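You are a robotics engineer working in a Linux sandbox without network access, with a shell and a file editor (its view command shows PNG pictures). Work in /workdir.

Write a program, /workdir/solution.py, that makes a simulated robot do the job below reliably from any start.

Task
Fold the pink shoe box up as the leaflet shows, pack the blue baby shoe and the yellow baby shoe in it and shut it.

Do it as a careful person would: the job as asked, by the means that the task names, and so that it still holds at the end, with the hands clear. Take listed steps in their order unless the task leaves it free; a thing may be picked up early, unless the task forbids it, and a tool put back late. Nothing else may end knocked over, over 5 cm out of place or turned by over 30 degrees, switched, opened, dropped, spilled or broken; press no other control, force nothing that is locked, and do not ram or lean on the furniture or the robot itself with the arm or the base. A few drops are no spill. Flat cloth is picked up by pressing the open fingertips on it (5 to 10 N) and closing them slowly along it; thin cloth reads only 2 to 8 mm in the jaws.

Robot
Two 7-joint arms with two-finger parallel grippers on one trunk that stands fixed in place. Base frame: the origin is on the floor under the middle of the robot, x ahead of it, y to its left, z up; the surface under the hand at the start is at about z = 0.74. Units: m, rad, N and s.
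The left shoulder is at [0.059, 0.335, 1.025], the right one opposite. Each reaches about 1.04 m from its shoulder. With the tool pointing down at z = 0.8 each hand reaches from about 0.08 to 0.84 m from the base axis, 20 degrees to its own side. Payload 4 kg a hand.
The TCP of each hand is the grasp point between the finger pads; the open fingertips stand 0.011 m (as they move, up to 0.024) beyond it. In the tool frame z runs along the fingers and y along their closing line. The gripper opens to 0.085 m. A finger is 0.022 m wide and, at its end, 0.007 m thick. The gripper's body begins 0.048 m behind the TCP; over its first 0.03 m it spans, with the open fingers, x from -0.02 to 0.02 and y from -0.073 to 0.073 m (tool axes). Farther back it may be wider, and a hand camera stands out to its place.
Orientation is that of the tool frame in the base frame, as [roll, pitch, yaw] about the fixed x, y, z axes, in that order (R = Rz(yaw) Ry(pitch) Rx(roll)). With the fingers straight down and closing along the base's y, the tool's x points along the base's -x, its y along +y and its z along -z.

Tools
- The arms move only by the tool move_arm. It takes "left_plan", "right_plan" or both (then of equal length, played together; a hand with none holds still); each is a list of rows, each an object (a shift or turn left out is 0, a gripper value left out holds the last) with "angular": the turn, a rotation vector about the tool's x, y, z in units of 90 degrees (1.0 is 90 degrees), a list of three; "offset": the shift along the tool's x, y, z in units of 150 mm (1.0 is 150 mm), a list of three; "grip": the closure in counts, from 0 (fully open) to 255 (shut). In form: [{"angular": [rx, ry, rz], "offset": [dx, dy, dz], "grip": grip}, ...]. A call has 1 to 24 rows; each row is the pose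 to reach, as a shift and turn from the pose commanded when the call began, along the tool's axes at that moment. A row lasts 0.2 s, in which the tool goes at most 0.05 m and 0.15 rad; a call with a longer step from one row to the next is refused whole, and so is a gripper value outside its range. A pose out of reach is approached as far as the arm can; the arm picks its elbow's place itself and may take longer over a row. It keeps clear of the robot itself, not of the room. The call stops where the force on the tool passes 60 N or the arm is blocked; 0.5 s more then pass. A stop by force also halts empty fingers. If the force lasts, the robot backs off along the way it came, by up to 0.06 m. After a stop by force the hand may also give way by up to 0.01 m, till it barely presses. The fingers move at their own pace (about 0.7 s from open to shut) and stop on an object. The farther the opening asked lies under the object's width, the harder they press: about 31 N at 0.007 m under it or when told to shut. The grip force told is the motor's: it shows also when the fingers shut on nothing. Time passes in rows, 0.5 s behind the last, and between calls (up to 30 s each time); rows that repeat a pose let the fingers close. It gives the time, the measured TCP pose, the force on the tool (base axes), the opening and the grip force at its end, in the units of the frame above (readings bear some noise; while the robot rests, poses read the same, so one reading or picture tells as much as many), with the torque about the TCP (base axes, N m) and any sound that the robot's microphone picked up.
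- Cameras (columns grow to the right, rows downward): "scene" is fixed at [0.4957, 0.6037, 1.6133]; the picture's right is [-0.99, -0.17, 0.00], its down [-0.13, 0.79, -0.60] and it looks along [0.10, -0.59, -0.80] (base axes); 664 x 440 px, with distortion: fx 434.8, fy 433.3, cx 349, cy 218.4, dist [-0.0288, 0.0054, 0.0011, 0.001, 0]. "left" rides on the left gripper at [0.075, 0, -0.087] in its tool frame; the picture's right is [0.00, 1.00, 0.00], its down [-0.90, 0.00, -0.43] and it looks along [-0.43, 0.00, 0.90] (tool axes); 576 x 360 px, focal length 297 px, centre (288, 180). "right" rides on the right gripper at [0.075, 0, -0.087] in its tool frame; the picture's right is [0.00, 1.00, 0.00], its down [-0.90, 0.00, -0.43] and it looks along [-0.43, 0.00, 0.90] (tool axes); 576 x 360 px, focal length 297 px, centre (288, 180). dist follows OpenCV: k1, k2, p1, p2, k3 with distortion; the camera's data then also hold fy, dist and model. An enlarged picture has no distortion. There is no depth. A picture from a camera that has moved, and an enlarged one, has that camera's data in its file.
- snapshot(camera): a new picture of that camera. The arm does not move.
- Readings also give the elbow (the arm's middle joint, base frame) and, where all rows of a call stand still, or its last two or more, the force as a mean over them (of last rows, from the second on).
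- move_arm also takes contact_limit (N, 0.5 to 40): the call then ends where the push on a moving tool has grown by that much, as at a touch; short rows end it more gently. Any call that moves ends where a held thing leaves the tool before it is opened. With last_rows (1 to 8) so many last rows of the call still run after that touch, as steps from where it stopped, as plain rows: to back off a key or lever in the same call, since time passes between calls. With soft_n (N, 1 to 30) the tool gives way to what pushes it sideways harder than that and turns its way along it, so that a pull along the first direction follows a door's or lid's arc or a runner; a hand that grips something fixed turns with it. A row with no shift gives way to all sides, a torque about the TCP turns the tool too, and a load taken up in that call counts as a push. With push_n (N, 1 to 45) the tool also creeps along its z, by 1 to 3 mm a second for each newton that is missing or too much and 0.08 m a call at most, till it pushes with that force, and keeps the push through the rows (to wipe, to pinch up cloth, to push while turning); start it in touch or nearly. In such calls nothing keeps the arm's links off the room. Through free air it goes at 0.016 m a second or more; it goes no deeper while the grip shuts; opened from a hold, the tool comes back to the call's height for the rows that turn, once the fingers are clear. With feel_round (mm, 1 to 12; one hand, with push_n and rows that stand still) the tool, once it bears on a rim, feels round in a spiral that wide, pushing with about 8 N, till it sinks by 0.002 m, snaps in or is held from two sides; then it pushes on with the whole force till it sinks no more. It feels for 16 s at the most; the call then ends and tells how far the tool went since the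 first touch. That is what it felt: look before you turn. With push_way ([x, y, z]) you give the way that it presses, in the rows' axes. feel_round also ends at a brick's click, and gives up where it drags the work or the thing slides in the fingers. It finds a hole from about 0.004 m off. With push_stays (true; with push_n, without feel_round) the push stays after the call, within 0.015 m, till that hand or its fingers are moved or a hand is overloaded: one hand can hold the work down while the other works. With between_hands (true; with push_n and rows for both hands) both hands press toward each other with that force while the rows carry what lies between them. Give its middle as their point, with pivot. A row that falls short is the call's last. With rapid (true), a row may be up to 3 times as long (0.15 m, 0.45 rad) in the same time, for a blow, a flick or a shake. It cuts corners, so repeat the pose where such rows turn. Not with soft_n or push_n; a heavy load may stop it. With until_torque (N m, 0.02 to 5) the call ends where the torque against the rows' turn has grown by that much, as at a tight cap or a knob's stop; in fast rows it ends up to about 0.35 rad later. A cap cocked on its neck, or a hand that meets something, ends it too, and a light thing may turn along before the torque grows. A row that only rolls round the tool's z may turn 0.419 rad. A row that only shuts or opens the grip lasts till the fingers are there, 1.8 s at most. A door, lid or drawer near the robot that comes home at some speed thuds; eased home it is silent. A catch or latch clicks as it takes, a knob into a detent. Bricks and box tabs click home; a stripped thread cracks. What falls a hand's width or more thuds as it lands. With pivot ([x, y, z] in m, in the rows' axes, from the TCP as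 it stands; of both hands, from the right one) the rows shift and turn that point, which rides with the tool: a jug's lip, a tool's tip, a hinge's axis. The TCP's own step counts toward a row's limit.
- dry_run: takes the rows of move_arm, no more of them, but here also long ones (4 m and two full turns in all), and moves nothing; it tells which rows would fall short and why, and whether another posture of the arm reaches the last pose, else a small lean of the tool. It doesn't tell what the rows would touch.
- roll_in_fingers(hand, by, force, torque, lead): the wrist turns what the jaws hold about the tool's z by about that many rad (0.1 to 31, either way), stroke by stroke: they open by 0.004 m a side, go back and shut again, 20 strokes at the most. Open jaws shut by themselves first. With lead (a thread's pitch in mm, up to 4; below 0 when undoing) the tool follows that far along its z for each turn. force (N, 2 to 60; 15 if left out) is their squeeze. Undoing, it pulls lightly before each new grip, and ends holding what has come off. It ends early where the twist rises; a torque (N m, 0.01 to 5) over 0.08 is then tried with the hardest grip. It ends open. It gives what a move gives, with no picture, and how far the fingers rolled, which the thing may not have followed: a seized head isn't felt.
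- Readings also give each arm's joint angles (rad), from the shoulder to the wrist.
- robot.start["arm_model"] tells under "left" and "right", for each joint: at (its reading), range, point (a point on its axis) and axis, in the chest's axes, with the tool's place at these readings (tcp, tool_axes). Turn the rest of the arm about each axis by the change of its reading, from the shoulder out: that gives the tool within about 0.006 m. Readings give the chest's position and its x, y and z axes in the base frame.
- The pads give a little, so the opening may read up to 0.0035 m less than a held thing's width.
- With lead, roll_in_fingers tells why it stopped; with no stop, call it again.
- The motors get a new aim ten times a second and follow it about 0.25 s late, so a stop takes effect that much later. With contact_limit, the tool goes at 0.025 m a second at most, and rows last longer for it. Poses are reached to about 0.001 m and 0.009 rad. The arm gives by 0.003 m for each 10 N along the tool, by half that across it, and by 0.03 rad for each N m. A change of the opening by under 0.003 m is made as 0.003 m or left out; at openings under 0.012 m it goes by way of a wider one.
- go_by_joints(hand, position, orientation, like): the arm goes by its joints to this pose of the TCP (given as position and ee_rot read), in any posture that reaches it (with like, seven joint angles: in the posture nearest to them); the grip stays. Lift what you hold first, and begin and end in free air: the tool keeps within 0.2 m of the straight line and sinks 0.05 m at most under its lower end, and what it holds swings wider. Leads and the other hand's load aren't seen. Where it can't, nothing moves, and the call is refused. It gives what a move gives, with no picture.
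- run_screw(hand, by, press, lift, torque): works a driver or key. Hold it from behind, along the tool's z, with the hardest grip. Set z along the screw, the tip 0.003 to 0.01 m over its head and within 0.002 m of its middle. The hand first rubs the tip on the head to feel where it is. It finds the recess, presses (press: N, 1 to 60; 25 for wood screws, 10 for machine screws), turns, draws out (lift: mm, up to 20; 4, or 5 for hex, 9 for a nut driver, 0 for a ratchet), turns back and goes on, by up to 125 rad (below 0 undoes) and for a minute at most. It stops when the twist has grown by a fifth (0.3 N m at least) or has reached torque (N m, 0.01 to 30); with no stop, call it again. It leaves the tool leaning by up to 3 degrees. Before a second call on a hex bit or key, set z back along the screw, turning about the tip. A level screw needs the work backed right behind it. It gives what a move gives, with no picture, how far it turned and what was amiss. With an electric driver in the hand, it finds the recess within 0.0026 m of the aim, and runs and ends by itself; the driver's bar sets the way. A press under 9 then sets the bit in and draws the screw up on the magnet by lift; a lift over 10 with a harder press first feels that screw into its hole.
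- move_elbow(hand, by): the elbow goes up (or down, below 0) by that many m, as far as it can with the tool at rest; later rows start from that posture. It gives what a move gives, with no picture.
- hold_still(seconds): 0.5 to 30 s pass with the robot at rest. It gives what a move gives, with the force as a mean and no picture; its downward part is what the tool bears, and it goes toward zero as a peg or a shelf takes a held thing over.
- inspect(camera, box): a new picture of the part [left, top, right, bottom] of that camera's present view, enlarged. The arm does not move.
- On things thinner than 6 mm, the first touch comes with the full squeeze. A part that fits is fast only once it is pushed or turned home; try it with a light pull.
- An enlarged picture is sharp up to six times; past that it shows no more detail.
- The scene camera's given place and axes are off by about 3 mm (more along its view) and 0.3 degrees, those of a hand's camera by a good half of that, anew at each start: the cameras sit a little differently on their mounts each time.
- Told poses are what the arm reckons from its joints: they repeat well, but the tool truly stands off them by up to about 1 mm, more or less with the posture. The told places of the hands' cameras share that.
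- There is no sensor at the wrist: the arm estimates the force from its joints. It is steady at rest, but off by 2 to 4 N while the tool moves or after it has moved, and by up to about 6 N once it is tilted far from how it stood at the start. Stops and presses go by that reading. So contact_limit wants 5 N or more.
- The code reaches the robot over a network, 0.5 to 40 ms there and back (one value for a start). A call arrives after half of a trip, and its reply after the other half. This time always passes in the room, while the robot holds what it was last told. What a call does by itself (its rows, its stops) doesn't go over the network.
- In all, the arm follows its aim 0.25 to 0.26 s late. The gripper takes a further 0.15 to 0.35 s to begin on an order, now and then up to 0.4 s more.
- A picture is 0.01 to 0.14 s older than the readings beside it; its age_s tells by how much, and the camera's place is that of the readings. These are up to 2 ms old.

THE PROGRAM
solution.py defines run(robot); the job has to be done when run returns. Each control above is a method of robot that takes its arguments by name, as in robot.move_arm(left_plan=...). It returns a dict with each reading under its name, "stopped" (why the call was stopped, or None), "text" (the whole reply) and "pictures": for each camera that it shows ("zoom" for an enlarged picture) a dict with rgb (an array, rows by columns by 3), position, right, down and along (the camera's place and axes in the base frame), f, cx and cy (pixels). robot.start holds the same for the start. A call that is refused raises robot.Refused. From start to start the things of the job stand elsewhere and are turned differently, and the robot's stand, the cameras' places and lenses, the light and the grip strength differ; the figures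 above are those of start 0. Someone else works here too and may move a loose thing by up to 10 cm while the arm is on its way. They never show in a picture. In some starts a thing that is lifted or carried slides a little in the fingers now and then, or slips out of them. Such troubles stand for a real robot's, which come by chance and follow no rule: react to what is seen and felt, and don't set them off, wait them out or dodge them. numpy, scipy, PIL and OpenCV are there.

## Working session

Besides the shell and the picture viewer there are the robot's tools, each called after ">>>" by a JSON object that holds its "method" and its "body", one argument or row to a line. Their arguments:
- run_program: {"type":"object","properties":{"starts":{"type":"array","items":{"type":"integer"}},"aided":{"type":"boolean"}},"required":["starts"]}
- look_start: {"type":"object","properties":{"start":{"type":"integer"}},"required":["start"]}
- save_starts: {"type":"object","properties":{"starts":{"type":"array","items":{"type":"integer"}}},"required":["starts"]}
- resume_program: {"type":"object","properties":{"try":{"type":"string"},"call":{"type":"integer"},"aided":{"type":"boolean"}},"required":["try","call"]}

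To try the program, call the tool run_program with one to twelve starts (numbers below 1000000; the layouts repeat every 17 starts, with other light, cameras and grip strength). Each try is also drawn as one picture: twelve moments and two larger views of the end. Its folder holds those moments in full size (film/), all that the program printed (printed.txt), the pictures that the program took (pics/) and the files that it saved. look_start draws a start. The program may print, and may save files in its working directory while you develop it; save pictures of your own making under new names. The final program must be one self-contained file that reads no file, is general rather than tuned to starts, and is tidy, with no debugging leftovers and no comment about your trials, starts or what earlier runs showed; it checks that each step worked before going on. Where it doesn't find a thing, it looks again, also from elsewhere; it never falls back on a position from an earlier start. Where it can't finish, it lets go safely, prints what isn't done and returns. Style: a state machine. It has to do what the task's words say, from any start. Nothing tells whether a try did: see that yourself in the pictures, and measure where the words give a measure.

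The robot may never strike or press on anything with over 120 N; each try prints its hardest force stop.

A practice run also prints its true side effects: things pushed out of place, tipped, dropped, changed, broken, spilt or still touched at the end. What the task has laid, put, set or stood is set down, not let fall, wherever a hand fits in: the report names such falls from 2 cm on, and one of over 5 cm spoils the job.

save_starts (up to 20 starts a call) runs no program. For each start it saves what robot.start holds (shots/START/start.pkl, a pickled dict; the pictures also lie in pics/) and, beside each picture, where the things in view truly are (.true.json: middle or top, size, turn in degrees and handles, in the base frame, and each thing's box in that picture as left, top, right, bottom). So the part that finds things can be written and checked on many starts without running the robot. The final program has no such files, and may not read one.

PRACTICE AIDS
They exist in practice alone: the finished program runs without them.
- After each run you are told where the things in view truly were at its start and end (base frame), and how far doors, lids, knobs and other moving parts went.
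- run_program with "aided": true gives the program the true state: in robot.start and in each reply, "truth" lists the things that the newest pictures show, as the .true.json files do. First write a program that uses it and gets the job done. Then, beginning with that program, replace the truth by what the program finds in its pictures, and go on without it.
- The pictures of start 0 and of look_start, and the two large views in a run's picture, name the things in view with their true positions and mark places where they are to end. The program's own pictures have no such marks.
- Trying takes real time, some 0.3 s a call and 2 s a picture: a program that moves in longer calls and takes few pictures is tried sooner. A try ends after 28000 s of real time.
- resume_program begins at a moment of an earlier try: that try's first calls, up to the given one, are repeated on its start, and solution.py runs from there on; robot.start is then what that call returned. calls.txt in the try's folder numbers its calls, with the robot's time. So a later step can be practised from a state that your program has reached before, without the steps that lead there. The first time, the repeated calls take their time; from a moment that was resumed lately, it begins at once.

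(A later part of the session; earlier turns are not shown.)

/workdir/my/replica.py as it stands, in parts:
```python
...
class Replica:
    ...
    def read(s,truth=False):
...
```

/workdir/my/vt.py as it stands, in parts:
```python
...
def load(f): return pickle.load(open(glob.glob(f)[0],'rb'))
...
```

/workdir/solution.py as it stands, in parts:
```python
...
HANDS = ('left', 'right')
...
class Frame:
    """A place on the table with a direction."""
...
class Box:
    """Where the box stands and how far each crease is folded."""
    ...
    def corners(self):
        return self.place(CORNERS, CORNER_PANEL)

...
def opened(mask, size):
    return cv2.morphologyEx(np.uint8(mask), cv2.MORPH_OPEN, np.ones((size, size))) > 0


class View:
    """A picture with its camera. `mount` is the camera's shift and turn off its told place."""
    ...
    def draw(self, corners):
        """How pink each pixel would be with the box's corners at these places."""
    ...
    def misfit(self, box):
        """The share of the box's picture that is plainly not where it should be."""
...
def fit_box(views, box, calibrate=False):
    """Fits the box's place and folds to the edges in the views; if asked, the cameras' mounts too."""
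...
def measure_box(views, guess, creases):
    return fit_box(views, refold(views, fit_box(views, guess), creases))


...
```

```bash
cd /workdir; sed -n 895,1325p solution.py
```

```text
# ------------------------------------------------------------------ the shoes

LANE = 38  # each shoe lies this far from the middle of the box
CARRY = 66  # lifted by this much, a shoe clears the walls
GRIPS = ((76, 9, 72), (60, 15, 47))  # gap, height of the fingertips, and the room needed to either side
SWEPT = ((-188, 310, 98), (-131, 131, 150), (134, 259, 137), (-55, 55, 190))  # u from, u to, v
WORKED_ON = SWEPT + ((100, 260, 180),)


def room(shoe, start, bench):
    """How far a shoe is from all that the card and the fingers pass over."""
    def gap(frame, areas):
        u, v, _ = frame.to_local(shoe.spine()).T
        return min(np.hypot(u - np.clip(u, low, high), np.maximum(abs(v) - half, 0)).min()
                   for low, high, half in areas)

    way = [start.toward(bench, share) for share in np.linspace(0, 1, 9)]
    return min(gap(bench, WORKED_ON), *(gap(frame, SWEPT) for frame in way)) - 25


def lane_of(shoe, box, slack=0):
    """The side of the box (1 left, -1 right) in which a shoe lies well, or 0."""
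    u, v, _ = box.to_local(shoe.spine()).T
    side = np.sign(v.mean())
    return side * np.all((abs(u - 3) < 43 + slack) & (abs(side * v - 45) < 21 + slack))


def within_walls(u, v):
    return (abs(u - 2) < 67) & (abs(v) < 95)


def find_grip(shoe, box, others):
    """A grip that keeps the fingers off the walls and the other shoe: its place along the shoe, gap and height."""
    for (gap, w, reach), along in product(GRIPS, (0, -15, 15, -28, 28)):
        hand = shoe.to_base([(along + x, y, 0) for x in (-14, 14) for y in np.linspace(-reach, reach, 7)])
        pads = shoe.to_base([(along + x, y * (gap / 2 + 7), 0) for x in (-11, 11) for y in (-1, 1)])
        u, v, _ = box.to_local(hand).T
        if ((within_walls(u, v).all() or np.all((u < -76) | (abs(v) > 98)))
                and all(other.distance_to(pads).min() > 24 for other in others)):
            return along, gap, w
    return None


def way_out(shoe, box, lane):
    """From where to where a shoe is dragged that lies too near a wall to be gripped."""
    u, v, _ = box.to_local(shoe.origin)
    if abs(v) < FLOOR_V and u > -FLOOR_U:
        way = (max(u, -48), np.clip(v + 9 * np.sign(v), -81, 81)), box.to_local(lane.origin)[:2]
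    else:
        way = (u, np.sign(v) * max(abs(v) - 8, 113)), (u, np.sign(v) * 185)
    return [Frame(*box.moved(*place).origin[:2], shoe.yaw) for place in way]


class Carrier:
    """The motions of one hand that work on a shoe."""

    def __init__(self, arms, hand):
        self.arms = arms
        self.hand = hand

    def facing(self, place):
        """The place, turned end for end if the wrist reaches it better so."""
        sign = SIGN[self.hand]
        return Frame(*place.origin[:2], sign * wrap(sign * place.yaw, -25, 180))

    def over(self, place, w, gap):
        return np.array([*place.origin[:2], TABLE_Z + w, 180 + self.facing(place).yaw, 0, 0, gap])

    def go(self, *stops, **options):
        return self.arms.move({self.hand: [self.over(*stop) for stop in stops]}, **options)

    def height(self):
        return self.arms.actual(self.hand)[2] - TABLE_Z

    def hover(self, shoe, headroom):
        self.arms.travel({self.hand: self.over(shoe, 120, 76)}, headroom)
        self.go((shoe, 120, 76), (shoe, 120, 76))

    def carry(self, shoe, goal, floor, along, gap, w):
        """Picks a shoe up and sets it down at the goal, `floor` over the table."""
        along *= np.sign(cos(self.facing(shoe).yaw - shoe.yaw))
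        start, goal = self.facing(shoe).moved(along, 0), self.facing(goal).moved(along, 0)
        self.go((start, CARRY, gap), (start, CARRY, gap))
        if self.go((start, w + 2, gap), step=7, touch=12):
            raise Trouble('a finger met something beside the shoe')
        self.go((start, w, 50), *[(start, w, 0)] * 5, step=20)
        width = self.arms.width(self.hand)
        if not 22 < width < 56:
            raise Trouble('the shoe is not in the jaws')
        grip, clear = width - 10, CARRY + w
        self.go((start, w, grip), (start, clear, grip), (goal, clear, grip), (goal, clear - 16, grip),
                step=35, turn=12, carrying=True)
        self.go((goal, floor + w - 1, grip), step=7, touch=10, carrying=True)
        blocked = self.height() > floor + w + 19
        if blocked:
            self.go((goal, clear, grip), (start, clear, grip), step=35, turn=12, carrying=True)
            self.go((start, w, grip), step=7, touch=10, carrying=True)
        released = np.array([*self.arms.aim[self.hand][:6], width + 9])
        self.arms.move({self.hand: [released] * 4 + [raised(released, 70)]}, step=25)
        if blocked:
            raise Trouble('something is in the way of the shoe')

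    def drag(self, start, goal):
        """Bears lightly on a shoe with shut fingers and draws it toward the goal."""
        self.go(*[(start, 105, 0)] * 4)
        if self.go((start, 12, 0), step=7, touch=6):
            w = self.height() - 6
            self.go((start, w, 0), (goal, min(w, 26), 0), step=6)
        self.arms.move({self.hand: [raised(self.arms.aim[self.hand], 70)]}, step=25)


# ---------------------------------------------------------- the state machine

WORK = ('left side', 'right side', 'left ears', 'right ears', 'front', 'left wing', 'right wing', 'flap', 'back',
        'blue shoe', 'yellow shoe', 'lid')
STATES = ('find', 'clear', 'square', 'calibrate', *WORK)
COLOURS = ('blue', 'yellow')
TRIES = 8
BENCH_X = 387  # here the box's floor is on the table and the flap is within reach
VIEW_U = {'front': -40, 'left wing': 115, 'right wing': 115, 'flap': 115}  # where to look from
LOOKOUTS = ((470, 190), (410, 320), (530, 130), (520, 320))  # x, y of the hands for one search after another
SPRUNG_OPEN = {'back': 52, 'lid': 55, 'flap': 40}  # the folds of a lid that has not stayed shut


def make_rests():
    """For each folding state, where its creases have to come to rest: least, usual, most."""
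    rests = {'front': {'front': (82, 90, 100), 'ridge': (60, 90, 120), 'inner': (60, 90, 120)},
             'flap': {'flap': (36, 51, 90)},
             'back': {'back': (26, 36, 90), 'lid': (-20, 0, 60)},
             'lid': {'back': (82, 89, 100), 'lid': (86, 93, 110), 'flap': (36, 86, 150)}}
    for hand in HANDS:
        ears = front_ear, back_ear = f'{hand} front ear', f'{hand} back ear'
        rests[f'{hand} side'] = {f'{hand} side': (78, 85, 105), **dict.fromkeys(ears, (-60, -12, 100))}
        rests[f'{hand} ears'] = dict.fromkeys(ears, (70, 84, 115))
        rests[f'{hand} wing'] = {f'{hand} wing': (87, 94, 125)}
        rests['front'].update({f'{hand} side': (78, 90, 105), front_ear: (0, 90, 150)})
        rests['lid'][back_ear] = 0, 90, 150
    return rests


RESTS = make_rests()


class Job:
    """Acts in one state, looks at the outcome, and goes to the first state that is not done."""

    def __init__(self, robot):
        self.robot = robot
        self.arms = Arms(robot)
        self.mounts = {camera: np.zeros(6) for camera in (*HANDS, 'scene')}
        self.views = []
        self.box = Box(Frame(0, 0, 0))
        self.box_seen = False
        self.last_action = None
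        self.bench = None
        self.shoes = {}
        self.carried = set()
        self.done = set()
        self.tries = Counter()

    def run(self):
        state = 'find'
        while state and self.tries[state] < TRIES:
            self.tries[state] += 1
            for step in (self.act, self.check):
                try:
                    step(state)
                except (Trouble, self.robot.Refused) as trouble:
                    print(f'{state}: {trouble}')
                    self.let_go()
            state = next((state for state in STATES if not self.is_done(state)), None)
        if state:
            print(f'Gave up at "{state}". Not done:', ', '.join(step for step in WORK if not self.is_done(step)))
        else:
            print('The box is folded, packed and shut.')

    def is_done(self, state):
        if state == 'find':
            return self.box_seen and len(self.shoes) == len(COLOURS)
        if 'lid' in self.done:
            return True
        if state == 'clear':
            return not self.shoes_in_the_way()
        if state == 'square':
            return self.on_bench()
        if state.endswith('shoe'):
            return bool(self.tries['lid']) or self.packed(state.split()[0])
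        if state.endswith('ears') and 'front' not in self.done:
            return state in self.done and self.at_rest(state, self.box)
        return state in self.done

    def act(self, state):
        """A state's last word names its method, the word before it the side or the colour."""
        *which, action = state.split()
        getattr(self, 'do_' + action)(*which)

    def check(self, state):
        """Looks at the box from above with both hands."""
        if state != 'find':
            self.last_action, self.box_seen = state, False
            x, y, _ = self.box.frame.origin
            self.view_from(Frame(x, y, 0), (VIEW_U.get(state, 10), 130, 215), 180, (10, 0))
            self.locate(HANDS)

    def in_shape(self, state, box):
        return all(least < box.folds.get(crease, 0) < most for crease, (least, _, most) in RESTS[state].items())

    def at_rest(self, state, box):
        return self.in_shape(state, box) and (state != 'front' or self.arms.clicked)

    # Looking

    def look(self, cameras):
        return [View(camera, self.robot.snapshot(camera=camera)['pictures'][camera], self.mounts[camera])
                for camera in cameras]

    def headroom(self):
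        """A height at which the fingertips pass over the box."""
        return 245 if self.tries['lid'] else 195 if self.tries['back'] else 125

    def view_from(self, frame, tip, heading, lean):
        goals = {hand: frame.pose(hand, tip, heading, lean) for hand in HANDS}
        self.arms.travel(goals, self.headroom())
        for hand in HANDS:
            self.arms.settle(hand, 20 if heading == 180 else 180)

    def locate(self, cameras):
        """Takes pictures, finds the box and the shoes, and judges the last action by them."""
        self.views = self.look(cameras)
        tracked = self.bench is not None and self.locate_box(search=False)
        self.box_seen = tracked or self.locate_box(search=True)
        for colour in COLOURS:
            shoe = self.locate_shoe(self.views, colour)
            if shoe:
                self.shoes[colour] = shoe

    def locate_shoe(self, views, colour):
        """The best match for a shoe; one that has been carried may also have tumbled."""
        found = [shoe for view in views for shoe in find_shoes(view, colour)]
        if not found and colour in self.carried:
            found = [sole for view in views for sole in find_soles(view)
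                     if all(sole.distance(other) > 20 for other in self.other_shoes(colour))]
            found += [shoe for view in views for shoe in find_glimpses(view, colour)
                      if shoe.distance(self.box.frame) < 160]
        return min(found, key=lambda shoe: shoe.doubt, default=None)

    def other_shoes(self, colour):
        return [shoe for name, shoe in self.shoes.items() if name != colour]

    def locate_box(self, search):
        """Tries the shape that the last action should have left, then those that it may have left."""
        close, state = self.views[:2], self.last_action
        hoped = {crease: usual for crease, (_, usual, _) in RESTS.get(state, {}).items()}
        shapes = [{**self.box.folds, **hoped}]
        if hoped:
            shapes.append({**dict.fromkeys(hoped, 0), **self.box.folds})
        if state == 'lid':
            shapes.append({**shapes[0], **SPRUNG_OPEN})
        seen = []
        for guess in [Box(self.box.frame, folds) for folds in shapes]:
            start, creases = (search_box(self.views, guess), guess.folds) if search else (guess, hoped)
            box = measure_box(close, start, creases)
            if is_seen(close, box):
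                if hoped and self.at_rest(state, box):
                    self.done.add(state)
                    seen = [box]
                    break
                seen.append(box)
        self.box = max(seen, key=lambda box: agreement(close, box), default=self.box)
        return bool(seen)

    def confirm(self):
        """Makes sure that the box is where it was last seen."""
        views = self.look(HANDS)
        if all(max(view.misfit(box) for view in views) > 0.09
               for box in (refold(views, self.box, creases) for creases in ((), self.box.folds))):
            raise Trouble('the box has been moved')

    # What has to hold

    def worker(self):
        """The hand that leads in the steps at the middle of the box."""
        return 'left' if self.bench.origin[1] >= 0 else 'right'

    def on_bench(self):
        u, v, _ = self.bench.to_local(self.box.frame.origin)
        return bool(self.tries['square']) and -7 < u < 15 and abs(v) < 22 and abs(self.box.frame.yaw) < 5

    def shoes_in_the_way(self):
        if 'back' in self.done:
            return []
        start = self.box.frame
        return [colour for colour, shoe in self.shoes.items()
                if room(shoe, start, start if self.on_bench() else self.bench) < 5]

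    def packed(self, colour):
        if colour not in self.shoes:
            return False
        shoe, slack = self.shoes[colour], 0 if self.tries[colour + ' shoe'] < 4 else 12
        apart = all(other.distance_to(shoe.spine()).min() > 30 for other in self.other_shoes(colour))
        return bool(lane_of(shoe, self.box.frame, slack)) and apart and shoe.doubt < ROUGH

    # The states

    def folder(self):
        return Folder(self.arms, self.box.frame, self.confirm)

    def do_find(self):
        x, y = LOOKOUTS[(self.tries['find'] - 1) % len(LOOKOUTS)]
        self.view_from(Frame(x, 0, 0), (0, y, 300), 180, (15, 0))
        self.locate((*HANDS, 'scene'))
        if self.bench is None and self.is_done('find'):
            def merit(bench):
                least = min(room(shoe, self.box.frame, bench) for shoe in self.shoes.values())
                return min(least, 25) - 0.1 * abs(bench.origin[1])

            self.bench = max((Frame(BENCH_X, y, 0) for y in range(-30, 31, 5)), key=merit)

    def do_clear(self):
        """Sets a shoe aside that lies where the card or the fingers will pass."""
        colour = self.shoes_in_the_way()[0]
        shoe = self.shoes[colour]

        def is_free(spot):
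            points = spot.to_base([(u, v, 0) for u in range(-60, 61, 20) for v in range(-60, 61, 20)])
            bare = np.max([sample(np.float32(view.table), view.project(points)) for view in self.views], 0) > 0.5
            own = shoe.distance_to(points) < 45
            return room(spot, self.box.frame, self.bench) > 22 and (bare | own).mean() > 0.95

        side = np.sign(shoe.origin[1] - self.box.frame.origin[1])
        spots = [Shoe(x, side * y, 0) for x in range(370, 541, 20) for y in range(190, 421, 10)]
        spot = next(filter(is_free, sorted(spots, key=shoe.distance)), None)
        if spot is None:
            self.shoes.pop(colour)
            raise Trouble('no free place in view for the shoe')
        self.move_shoe(colour, spot, 0)

    def do_square(self):
        """Slides the box to the bench, where both hands reach all of it."""
        self.folder().slide_to(self.bench, [hand for hand in HANDS if f'{hand} side' in self.done], self.headroom())
        self.box = Box(self.bench, self.box.folds)

    def do_calibrate(self):
        """Views of the flat blank from two directions tell how the cameras sit on the hands."""
        views = self.views[:2]
        self.view_from(self.box.frame, (60, 130, 190), 270, (0, 25))
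        views += self.look(HANDS)
        box = fit_box(views, self.box, calibrate=True)
        if max(view.misfit(box) for view in views) > 0.03:
            raise Trouble('the box has been moved')
        self.mounts.update({view.camera: view.mount for view in views})
        self.done.add('calibrate')

    def do_side(self, hand):
        self.folder().fold_side(hand)

    def do_ears(self, hand):
        ears = [(end, self.box.folds[f'{hand} {name} ear']) for end, name in ((-1, 'front'), (1, 'back'))]
        self.folder().fold_ears(hand, [(end, angle) for end, angle in ears if not 76 < angle < 110])

    def do_front(self):
        folder, hand = self.folder(), self.worker()
        if self.in_shape('front', self.box):
            folder.reach_for_front(hand)
        else:
            self.arms.clicked = False
            folder.raise_front(hand)
            folder.tuck_front(hand)
        folder.lock_front(hand)

    def do_wing(self, hand):
        self.folder().fold_wing(hand)

    def do_flap(self):
        self.folder().crease_flap(self.worker())

    def do_back(self):
        self.folder().raise_back(self.worker(), max(0, self.box.folds.get('back', 0)))

    def do_shoe(self, colour):
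        frame = self.box.frame
        taken = sum(lane_of(shoe, frame, 12) for shoe in self.other_shoes(colour))
        side = -taken or np.sign(frame.to_local(self.shoes[colour].origin)[1])
        self.move_shoe(colour, frame.moved(3, side * LANE), 2 * SKIN)

    def do_lid(self):
        back, lid = self.box.folds['back'], self.box.folds['lid']
        self.folder().shut_lid(self.worker(), back, lid, 185 if self.tries['lid'] == 1 else 245)

    def move_shoe(self, colour, goal, floor):
        """Takes a close look at a shoe, then carries it to the goal or, failing a grip, drags it free."""
        shoe, frame = self.shoes.pop(colour), self.box.frame
        hand = 'left' if shoe.origin[1] + goal.origin[1] > 2 * frame.origin[1] else 'right'
        carrier = Carrier(self.arms, hand)
        carrier.hover(shoe, self.headroom())
        views = self.look([hand])
        if views[0].misfit(self.box) > 0.15:
            raise Trouble('the box has been moved')
        seen, grip = self.locate_shoe(views, colour), None
        if seen and seen.doubt < ROUGH and seen.distance(shoe) < 30:
            shoe, grip = seen, find_grip(seen, frame, self.other_shoes(colour))
        if grip:
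            self.carried.add(colour)
            carrier.carry(shoe, goal, floor, *grip)
        elif abs(frame.to_local(shoe.origin)[1]) < 160:
            carrier.drag(*way_out(shoe, frame, goal))
        else:
            raise Trouble('the shoe has been moved')

    def let_go(self):
        """Opens fingers that pinch something and lifts the hands off the work, the upper one first.

        A hand that cannot rise as it leans is stood upright on the way.
        """
        for hand in sorted(HANDS, key=lambda hand: -self.arms.actual(hand)[2]):
            width = self.arms.width(hand)
            gap = min(width + 10, 85) if width > 1.5 else 0
            for lean_kept in (1, 0):
                here = np.array([*self.arms.actual(hand)[:6], gap])
                above = raised(here, 125) * [1, 1, 1, 1, lean_kept, lean_kept, 1]
                try:
                    self.arms.move({hand: [here] * 4 + [above]}, step=15)
                    break
                except (Trouble, self.robot.Refused) as trouble:
                    print(f'letting go: {trouble}')


def run(robot):
    Job(robot).run()
```

```bash
cd /workdir; cut -c1-110 runs/068_start72/calls.txt | sed -n 1,5p; wc -l runs/068_start72/calls.txt; ls runs/068_start72/pics | grep png | tr '\n' ' '; cat my/jt.py; cat my/show.py; cat src/mk.sh; cat src/dev_wrap.py
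```

```text
1 1.7 s move_arm
2 1.7 s snapshot
3 1.8 s snapshot
4 1.8 s snapshot
5 7.7 s move_arm
287 runs/068_start72/calls.txt
000_left.png 000_right.png 000_scene.png 002_left.png 003_right.png 004_scene.png 008_left.png 019_left.png 020_right.png 024_right.png 035_left.png 036_right.png 041_left.png 042_right.png 052_left.png 053_right.png 056_left.png 057_right.png 059_left.png 060_right.png 064_left.png 065_right.png 080_left.png 081_right.png 085_left.png 086_right.png 100_left.png 101_right.png 103_left.png 104_right.png 122_left.png 123_right.png 126_left.png 127_right.png 144_left.png 145_right.png 149_left.png 150_right.png 182_left.png 183_right.png 185_left.png 186_right.png 197_left.png 198_right.png 202_left.png 203_right.png 214_left.png 215_right.png 217_left.png 218_right.png 222_left.png 223_right.png 226_left.png 227_right.png 231_left.png 232_right.png 234_left.png 235_right.png 240_left.png 241_right.png 243_left.png 244_right.png 248_left.png 249_right.png 251_left.png 252_right.png 262_left.png 263_right.png 265_left.png 266_right.png 277_left.png 278_right.png 281_left.png 291_left.png 292_right.png 295_right.png 305_left.png 306_right.png 308_left.png 309_right.png 328_left.png 329_right.png """offline Job with saved pictures"""
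import sys,pickle,time,glob,re
for f in ('a_base','b_vision','c_steps','d_job','dev_wrap'): exec(open(f'/workdir/src/{f}.py').read())
START=pickle.load(open('/workdir/shots/0/start.pkl','rb'))
class Fake:
    start=START; Refused=KeyError
    def snapshot(s,camera): return dict(pictures={camera:s.pics[camera]})
def states(run):
    out=[]
    for l in open(f'/workdir/runs/{run}/log.txt'):
        m=re.match(r'STATE (.*) v (\d+) n (\d+)',l)
        if m: out.append((m[1],int(m[2]),int(m[3])))
    return out
def replay(run,i):
    S=states(run); st,v,n=S[i]; r=Fake(); job=Job(r)
    restore(job,pickle.load(open(f'/workdir/runs/{run}/state{S[i-1][2]}.pkl','rb')))
    d=pickle.load(open(f'/workdir/runs/{run}/v{v:02d}.pkl','rb')); r.pics=d['pics']; job.mounts=d['state']['mounts']
    job.last_action=st; return job,r,st
def line(job): 
    b=job.box; return f"seen {job.box_seen} {b.frame.origin[:2]} {b.frame.yaw:.1f} "+' '.join(f'{short(n)}={a:.0f}' for n,a in b.folds.items())
"""show.py COLS file.pkl[:cams] ... : pictures with the believed box outline"""
exec(open('/workdir/my/vt.py').read())
def outline(v,box):
    im=np.uint8(v.rgb).copy(); d=np.uint8(v.draw(box.corners())>0.5)
    cs,_=cv2.findContours(d,cv2.RETR_LIST,cv2.CHAIN_APPROX_NONE); cv2.drawContours(im,cs,-1,(0,0,255),1); return im
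def sbox(s): return Box(Frame(*s['frame']),s['folds'])
if __name__=='__main__':
    ims=[]
    for f in sys.argv[2:]:
        f,_,c=f.partition(':'); d=load(f); s=d['state']
        for v in views(d,s['mounts'],[k for k in d['pics'] if not c or k[0] in c]):
            im=outline(v,sbox(s)); cv2.putText(im,f.split('/')[-1][:-4]+' '+v.camera,(5,15),0,0.5,(255,255,0),1); ims.append(im)
    mont(ims,int(sys.argv[1]),'/workdir/my/t.png')
#!/bin/bash
cd /workdir/src; cat a_base.py b_vision.py c_steps.py d_job.py "$@" > ../solution.py; python3 -m pyflakes ../solution.py 2>/dev/null; python3 -c "import ast;ast.parse(open('/workdir/solution.py').read())"


import pickle, traceback
np.set_printoptions(precision=1,suppress=True,linewidth=200)
SPY=[True]
def short(n): return ''.join(w[0] for w in n.split()).upper() if ' ' in n else n
def instrument(job):
    robot=job.robot; arms=job.arms; note=arms.note; mv=arms.move; look=job.look; check=job.check; k=[0]; prev={}; cur=['']
    def log(*a):
        with open('log.txt','a') as f: print(*a,file=f)
    def logged(reading):
        note(reading)
        extra=[l[:90] for l in reading['text'].split('\n') if not l.startswith(('stops so far','time','left_','right_','chest','left joints','right joints'))]
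        if extra: log('  TEXT',robot._n,extra)
    arms.note=logged
    def move(*a,**kw):
        try: return mv(*a,**kw)
        finally:
            for h in a[0]:
                R=arms.reading
                log(robot._n,R['time'],h[0],'q',arms.aim[h],'give',arms.give(h),'w',round(arms.width(h),1),'F',np.array(R[h+'_force']),'j',np.degrees(R.get(h+'_joint angles',[0])).round().astype(int))
            if 'truth' in robot.start and SPY[0]: spy()
    seen={}
    def spy(cams=('scene',)):
        T={}
        for c in cams: T.update({x['name'].replace('pink shoe box ',''):x for x in robot.snapshot(camera=c)['truth']})
        now={n:t['now'] for n,t in T.items() if 'now' in t}
        b=T.get('pink shoe box')
        log('  TRUE',b and (np.array(b['centre'])*1000,round(b['yaw']+90,1)),' '.join(f'{short(n)}={a:.0f}' for n,a in sorted(now.items()) if abs(a-seen.get(n,0))>1))
        seen.update(now)
    job.spy=spy
    arms.move=move
    snap=robot.snapshot; pics={}
    class Tap:
        def __getattr__(s,n): return getattr(robot,n)
        def snapshot(s,camera):
            r=snap(camera=camera); pics[camera]=r['pictures'][camera]; return r
    job.robot=Tap()
    def state(): return dict(frame=(*job.box.frame.origin[:2],job.box.frame.yaw),folds=dict(job.box.folds),mounts=dict(job.mounts),done=set(job.done),tries=dict(job.tries),bench=job.bench and tuple(job.bench.origin[:2]),shoes={c:(*s.origin[:2],s.yaw) for c,s in job.shoes.items()},n=robot._n)
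    def look2(cams):
        pics.clear(); V=look(cams); k[0]+=1
        pickle.dump(dict(pics=dict(pics),state=state()),open(f'v{k[0]:02d}.pkl','wb'))
        log('LOOK',k[0],'n',robot._n,'misfit before',[round(float(v.misfit(job.box)),3) for v in V]); return V
    job.look=look2
    def check2(st):
        try: check(st)
        finally:
            b=job.box; sh={c:np.array([*b.frame.to_local(s.origin)[:2],wrap(s.yaw-b.frame.yaw,-90,180)]).round().astype(int) for c,s in job.shoes.items()}
            log('STATE',st,'v',k[0],'n',robot._n,'t',arms.reading['time'],'seen',job.box_seen,'ok',st in job.done,b.frame.origin[:2],round(b.frame.yaw,1),' '.join(f'{short(n)}={a:.0f}' for n,a in b.folds.items() if abs(a-prev.get(n,999))>1.5),*[f'{c[0]}{x}' for c,x in sh.items()],'mis',[round(float(v.misfit(b)),3) for v in job.views[:2]],'agr',int(agreement(job.views[:2],b)))
            prev.update(b.folds); pickle.dump(state(),open(f'state{robot._n}.pkl','wb'))
    job.check=check2
    return job
def restore(job,s):
    job.box=Box(Frame(*s['frame']),s['folds']); job.box_seen=True; job.mounts=s['mounts']; job.done=set(s['done']); job.tries=Counter(s['tries'])
    job.carried=set(COLOURS); job.bench=Frame(*s['bench'],0); job.shoes={c:Shoe(*x) for c,x in s['shoes'].items()}
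def run(robot):
    try: instrument(Job(robot)).run()
    except Exception: print(traceback.format_exc()[-900:])
```

```bash
cd /workdir; python3 - <<'E'
import cv2,numpy as np,glob
fs=[f for f in sorted(glob.glob('runs/068_start72/pics/*.png')) if 214<=int(f.split('/')[-1][:3])<=266]
ims=[]
for f in fs:
    im=cv2.imread(f); im=cv2.resize(im,(384,240),interpolation=cv2.INTER_AREA); cv2.putText(im,f.split('/')[-1],(5,15),0,0.5,(0,255,255),1); ims.append(im)
while len(ims)%4: ims.append(np.zeros_like(ims[0]))
cv2.imwrite('my/t.png',np.vstack([np.hstack(ims[i:i+4]) for i in range(0,len(ims),4)]))
E
sed -n 205,270p runs/068_start72/calls.txt | tr '\n' ';'; cat runs/068_start72/pics/217_left.json
```

```text
205 369.1 s move_arm;206 369.1 s snapshot;207 369.2 s snapshot;208 373.4 s move_arm;209 375.1 s move_arm;210 377.0 s move_arm;211 377.0 s snapshot;212 377.0 s snapshot;213 379.7 s move_arm;214 379.7 s snapshot;215 379.8 s snapshot;216 381.1 s move_arm;217 382.2 s move_arm;218 386.3 s move_arm;219 390.6 s move_arm;220 392.1 s hold_still;221 394.2 s move_arm;222 395.5 s move_arm;223 397.1 s move_arm;224 397.1 s snapshot;225 397.1 s snapshot;226 400.4 s move_arm;227 400.4 s snapshot;228 400.4 s snapshot;229 401.5 s move_arm;230 402.9 s move_arm;231 405.2 s move_arm;232 408.8 s move_arm;233 413.3 s hold_still;234 417.3 s move_arm;235 419.0 s move_arm;236 420.5 s move_arm;237 422.4 s go_by_joints;238 422.4 s snapshot;239 422.5 s snapshot;240 424.8 s move_arm;241 425.9 s move_arm;242 425.9 s snapshot;243 427.1 s move_arm;244 429.9 s move_arm;245 431.6 s move_arm;246 434.1 s move_arm;247 436.6 s move_arm;248 438.6 s move_arm;249 440.1 s move_arm;250 441.7 s move_arm;251 441.7 s snapshot;252 441.7 s snapshot;253 443.7 s move_arm;254 444.8 s move_arm;255 444.8 s snapshot;256 445.9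 s move_arm;257 448.7 s move_arm;258 450.4 s move_arm;259 453.3 s move_arm;260 455.7 s move_arm;261 457.6 s move_arm;262 458.9 s move_arm;263 460.1 s move_arm;264 460.1 s snapshot;265 460.1 s snapshot;266 462.8 s move_arm;267 462.8 s snapshot;268 462.9 s snapshot;269 464.3 s move_arm;270 465.4 s move_arm;{"position": [0.6456, 0.052, 0.9505], "right": [0.0062, 0.9944, -0.1055], "down": [0.9031, 0.0397, 0.4277], "along": [0.4295, -0.0978, -0.8978], "f": 296.9, "cx": 288.0, "cy": 180.0, "age_s": 0.019}
```

View /workdir/my/t.png

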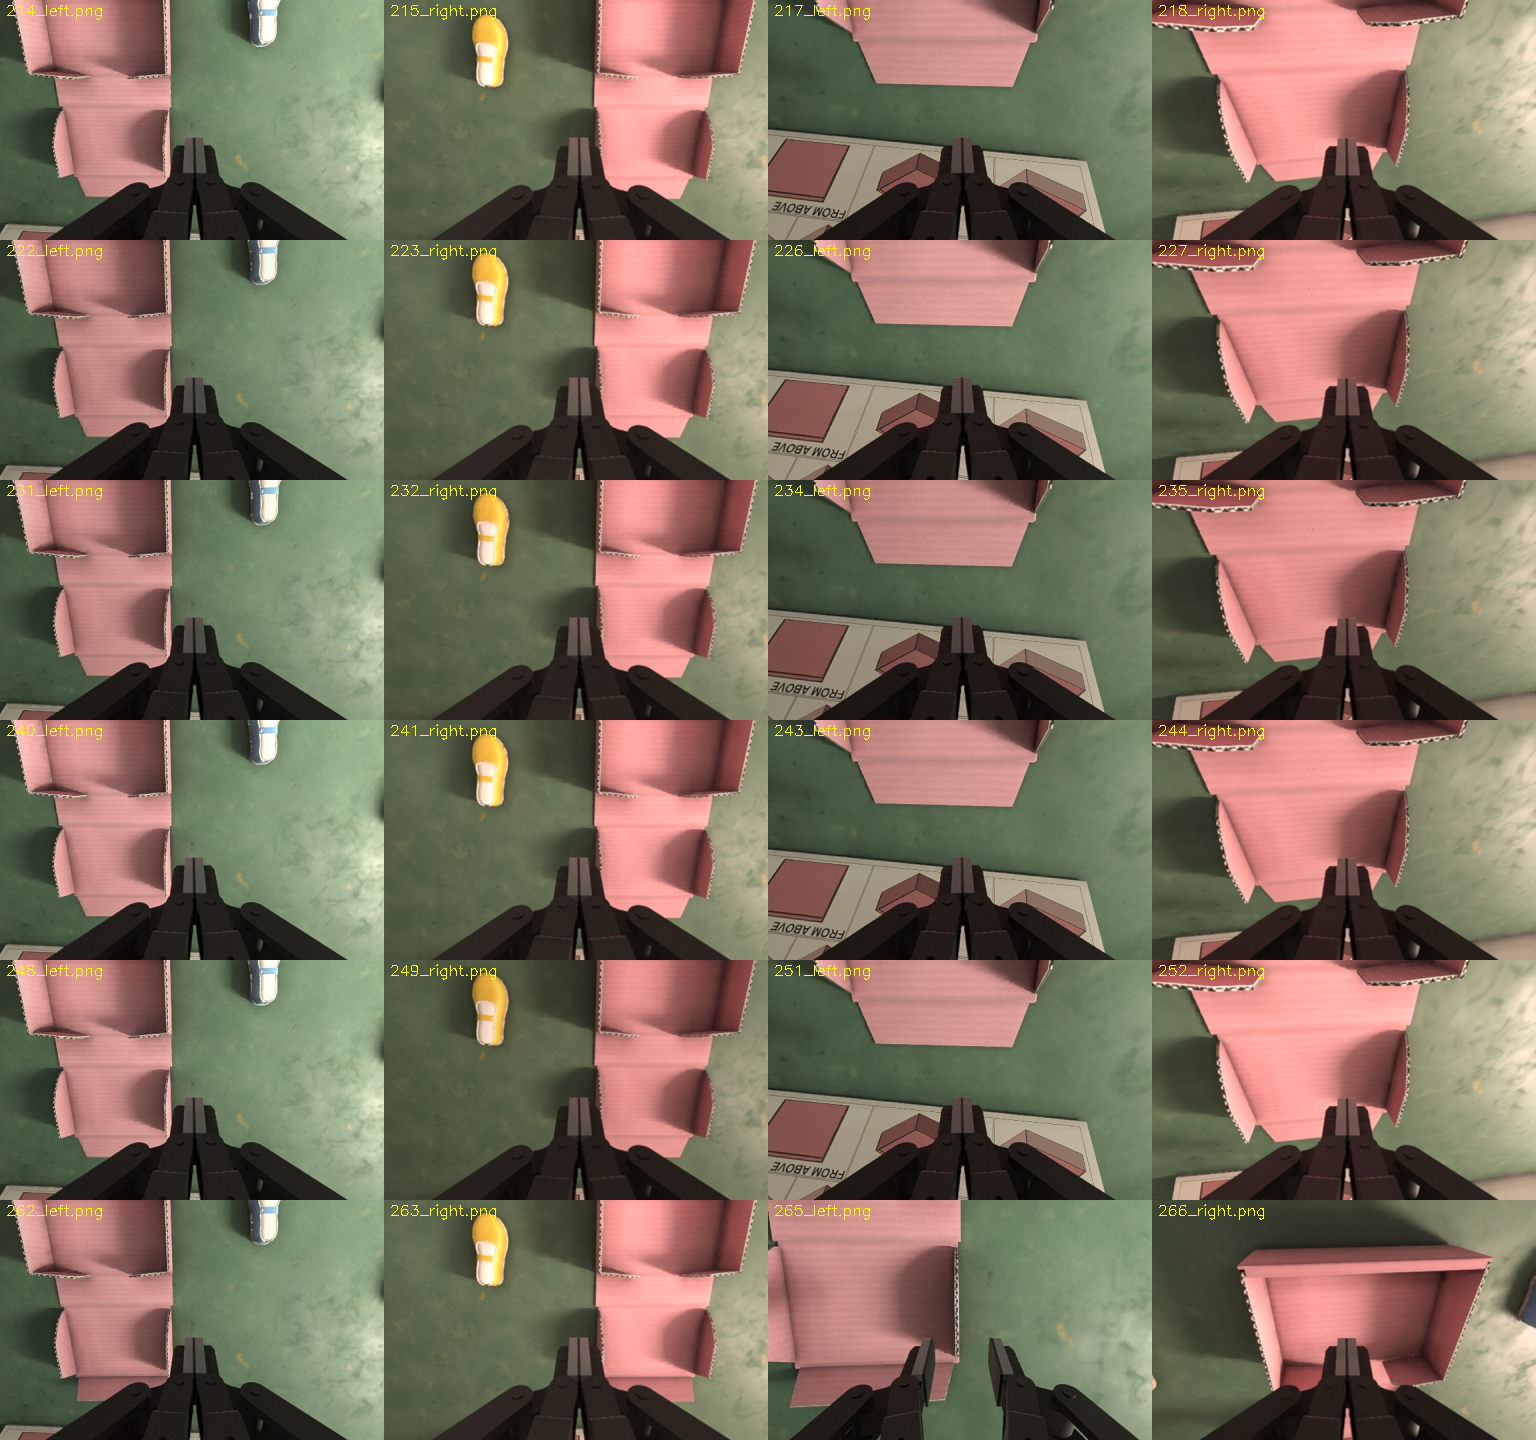

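```bash
cd /workdir; cat > my/off.py <<'E'
import json,glob,sys
exec(open('/workdir/solution.py').read())
np.set_printoptions(precision=2,suppress=True,linewidth=200)
def pic(f):
    d=json.load(open(f[:-4]+'.json')); d['rgb']=cv2.imread(f)[:,:,::-1].copy(); return d
def V(run,n,mount=None):
    f=glob.glob(f'/workdir/runs/{run}/pics/{n:03d}_*.png')[0]; cam=f.split('_')[-1][:-4]
    return View(cam,pic(f),np.zeros(6) if mount is None else mount[cam])
def wrongmask(v,box):
    drawn = v.draw(box.corners()) > 0.5
    _, patches = cv2.connectedComponents(np.uint8(v.pink > 0.5))
    card = np.isin(patches, patches[drawn]) & (patches > 0)
    return opened(drawn & v.table | ~drawn & card, 6),drawn
def show(v,box):
    im=np.uint8(v.rgb).copy(); w,d=wrongmask(v,box)
    cs,_=cv2.findContours(np.uint8(d),cv2.RETR_LIST,cv2.CHAIN_APPROX_NONE); cv2.drawContours(im,cs,-1,(0,0,255),1); im[w]=(255,255,0); return im[:,:,::-1]
E
cat > /tmp/a.py <<'E'
exec(open('/workdir/my/off.py').read())
run='068_start72'
folds={'front':90,'ridge':90,'inner':90,'flap':0}
for h in HANDS: folds.update({h+' side':90,h+' front ear':90,h+' back ear':84,h+' wing':94})
vs=[V(run,214),V(run,215)]
box=Box(Frame(390,11,0),folds)
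box=fit_box(vs,box); box=measure_box(vs,box,folds)
print(box.frame.origin,box.frame.yaw,{k:round(v) for k,v in box.folds.items()},[v.misfit(box) for v in vs])
ims=[]
for n in (217,218,226,227,251,252):
    v=V(run,n); print(n,v.misfit(box), v.rgb[320:340,200:240].mean((0,1)), v.pink[320:340,200:240].mean()); ims.append(show(v,box))
cv2.imwrite('/workdir/my/t.png',np.vstack([np.hstack(ims[i:i+2]) for i in range(0,6,2)]))
E
python3 /tmp/a.py
```

```text
[391.16  13.14 740.  ] -0.4904685747170986 {'front': 90, 'ridge': 90, 'inner': 90, 'flap': 0, 'left side': 91, 'left front ear': 90, 'left back ear': 82, 'left wing': 95, 'right side': 90, 'right front ear': 90, 'right back ear': 84, 'right wing': 95} [np.float64(0.0), np.float64(0.0)]
217 0.0 [21.33 16.95 14.46] 0.16949727
218 0.10837374211377027 [33.11 23.67 20.86] 0.26926106
226 0.0 [22.81 18.14 15.53] 0.17755133
227 0.11188693421768531 [30.3  21.42 18.8 ] 0.2786446
251 0.0 [21.45 17.16 14.82] 0.17533466
252 0.09611007655700393 [34.23 24.55 21.6 ] 0.26051232
```

View /workdir/my/t.png

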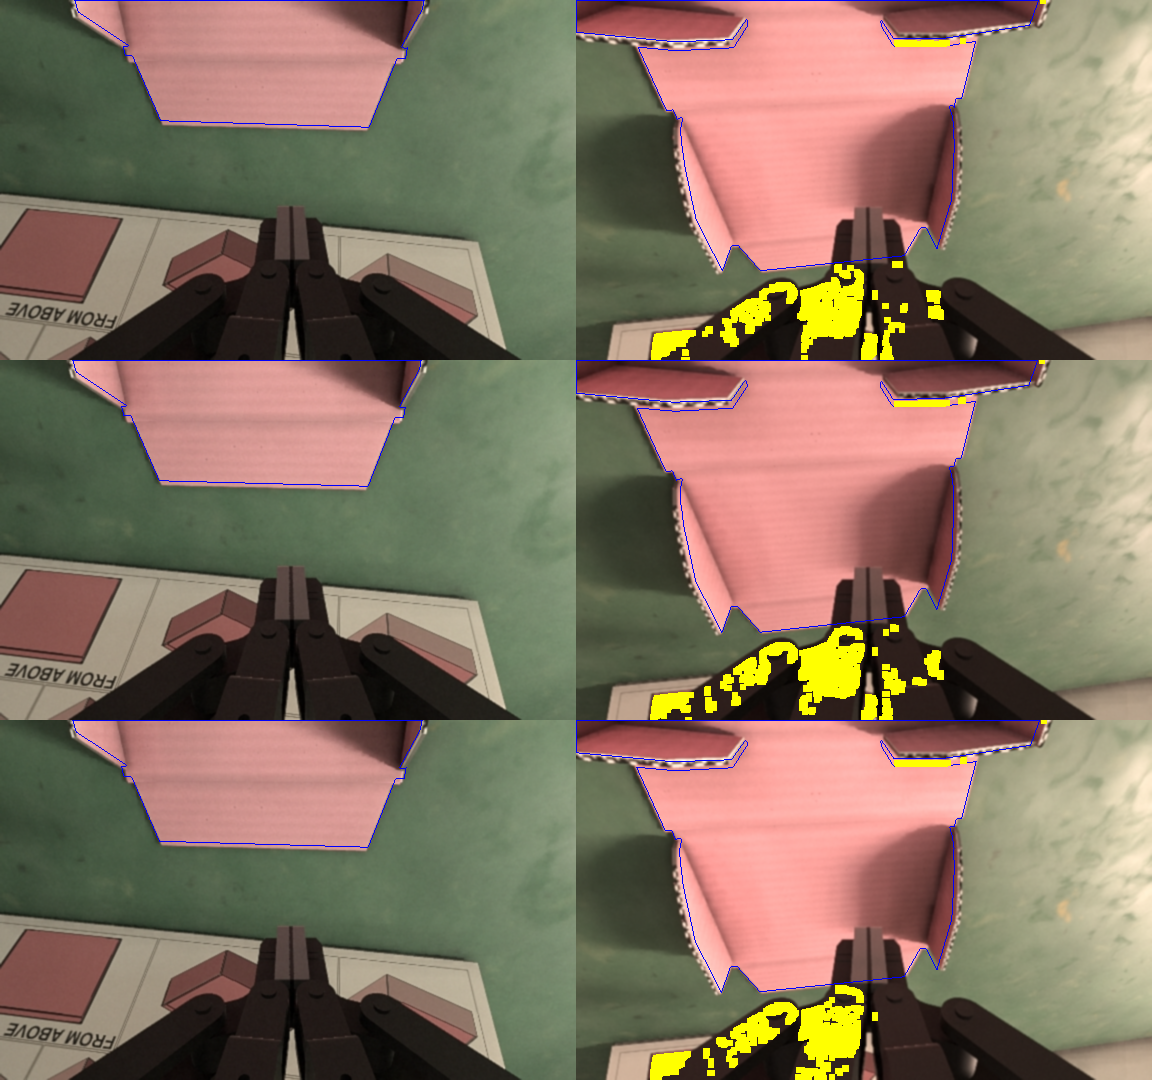

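```bash
cd /workdir; cat > my/prelid.py <<'E'
import cv2,numpy as np,glob,sys
runs=sorted(sum([glob.glob(f'/workdir/runs/{p}*') for p in sys.argv[1:]],[]))
ims=[]
for r in runs:
    fs=sorted(glob.glob(r+'/pics/*.png'))
    for f in (fs[-6],fs[-1]):
        im=cv2.resize(cv2.imread(f),(384,240),interpolation=cv2.INTER_AREA); cv2.putText(im,r.split('/')[-1]+' '+f.split('/')[-1][:3],(5,232),0,0.5,(0,255,255),1); ims.append(im)
while len(ims)%4: ims.append(np.zeros_like(ims[0]))
cv2.imwrite('/workdir/my/t.png',np.vstack([np.hstack(ims[i:i+4]) for i in range(0,len(ims),4)]))
E
python3 my/prelid.py 068; for s in 73 80; do cat runs/068_start$s/printed.txt; ls runs/068_start$s/pics | grep png | tail -26 | tr '\n' ' '; echo; done
```

```text
blue shoe: stopped in row 13 (left hand): the held thing left the tool; the commanded pose is now the measured one
yellow shoe: stopped in row 6 (right hand): the held thing left the tool; the commanded pose is now the measured one
The box is folded, packed and shut.
203_right.png 213_left.png 214_right.png 217_left.png 218_right.png 229_left.png 230_right.png 233_left.png 243_left.png 244_right.png 247_left.png 254_left.png 255_right.png 258_left.png 268_left.png 269_right.png 272_right.png 282_left.png 283_right.png 286_right.png 296_left.png 297_right.png 299_left.png 300_right.png 320_left.png 321_right.png 
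blue shoe: a finger met something beside the shoe
The box is folded, packed and shut.
169_right.png 172_left.png 173_right.png 185_left.png 186_right.png 188_left.png 189_right.png 199_left.png 200_right.png 202_left.png 203_right.png 213_left.png 214_right.png 217_left.png 225_left.png 226_right.png 229_left.png 239_left.png 240_right.png 243_right.png 253_left.png 254_right.png 256_left.png 257_right.png 277_left.png 278_right.png 
```

View /workdir/my/t.png

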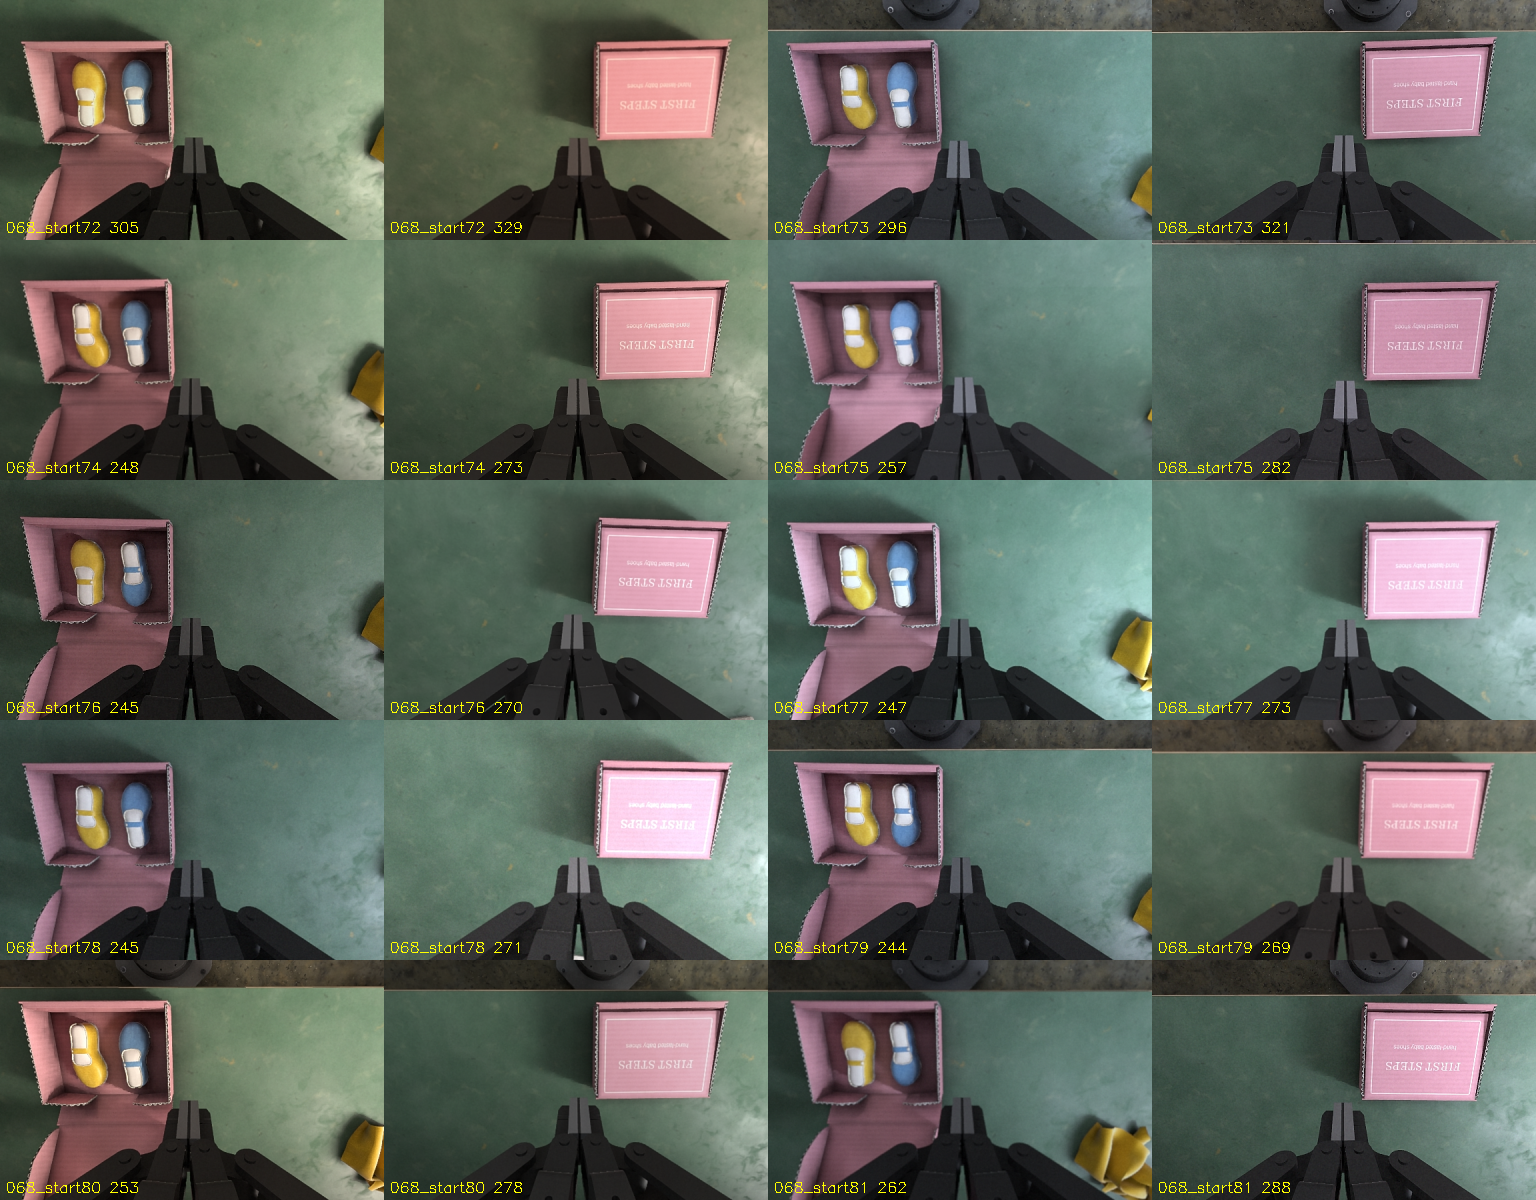

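```bash
cd /workdir; cat > my/mont.py <<'E'
import cv2,numpy as np,glob,sys
ims=[]
for a in sys.argv[1:]:
    r,_,ns=a.partition(':')
    for n in ns.split(','):
        f=glob.glob(f'/workdir/runs/{r}/pics/{int(n):03d}_*.png')[0]
        im=cv2.resize(cv2.imread(f),(384,240),interpolation=cv2.INTER_AREA); cv2.putText(im,r+' '+f.split('/')[-1][:-4],(5,232),0,0.5,(0,255,255),1); ims.append(im)
while len(ims)%4: ims.append(np.zeros_like(ims[0]))
cv2.imwrite('/workdir/my/t.png',np.vstack([np.hstack(ims[i:i+4]) for i in range(0,len(ims),4)]))
E
python3 my/mont.py 068_start73:229,233,243,247,254,258,268,269,272,283,286,297 068_start80:213,217,225,229
```

```text
(no output)
```

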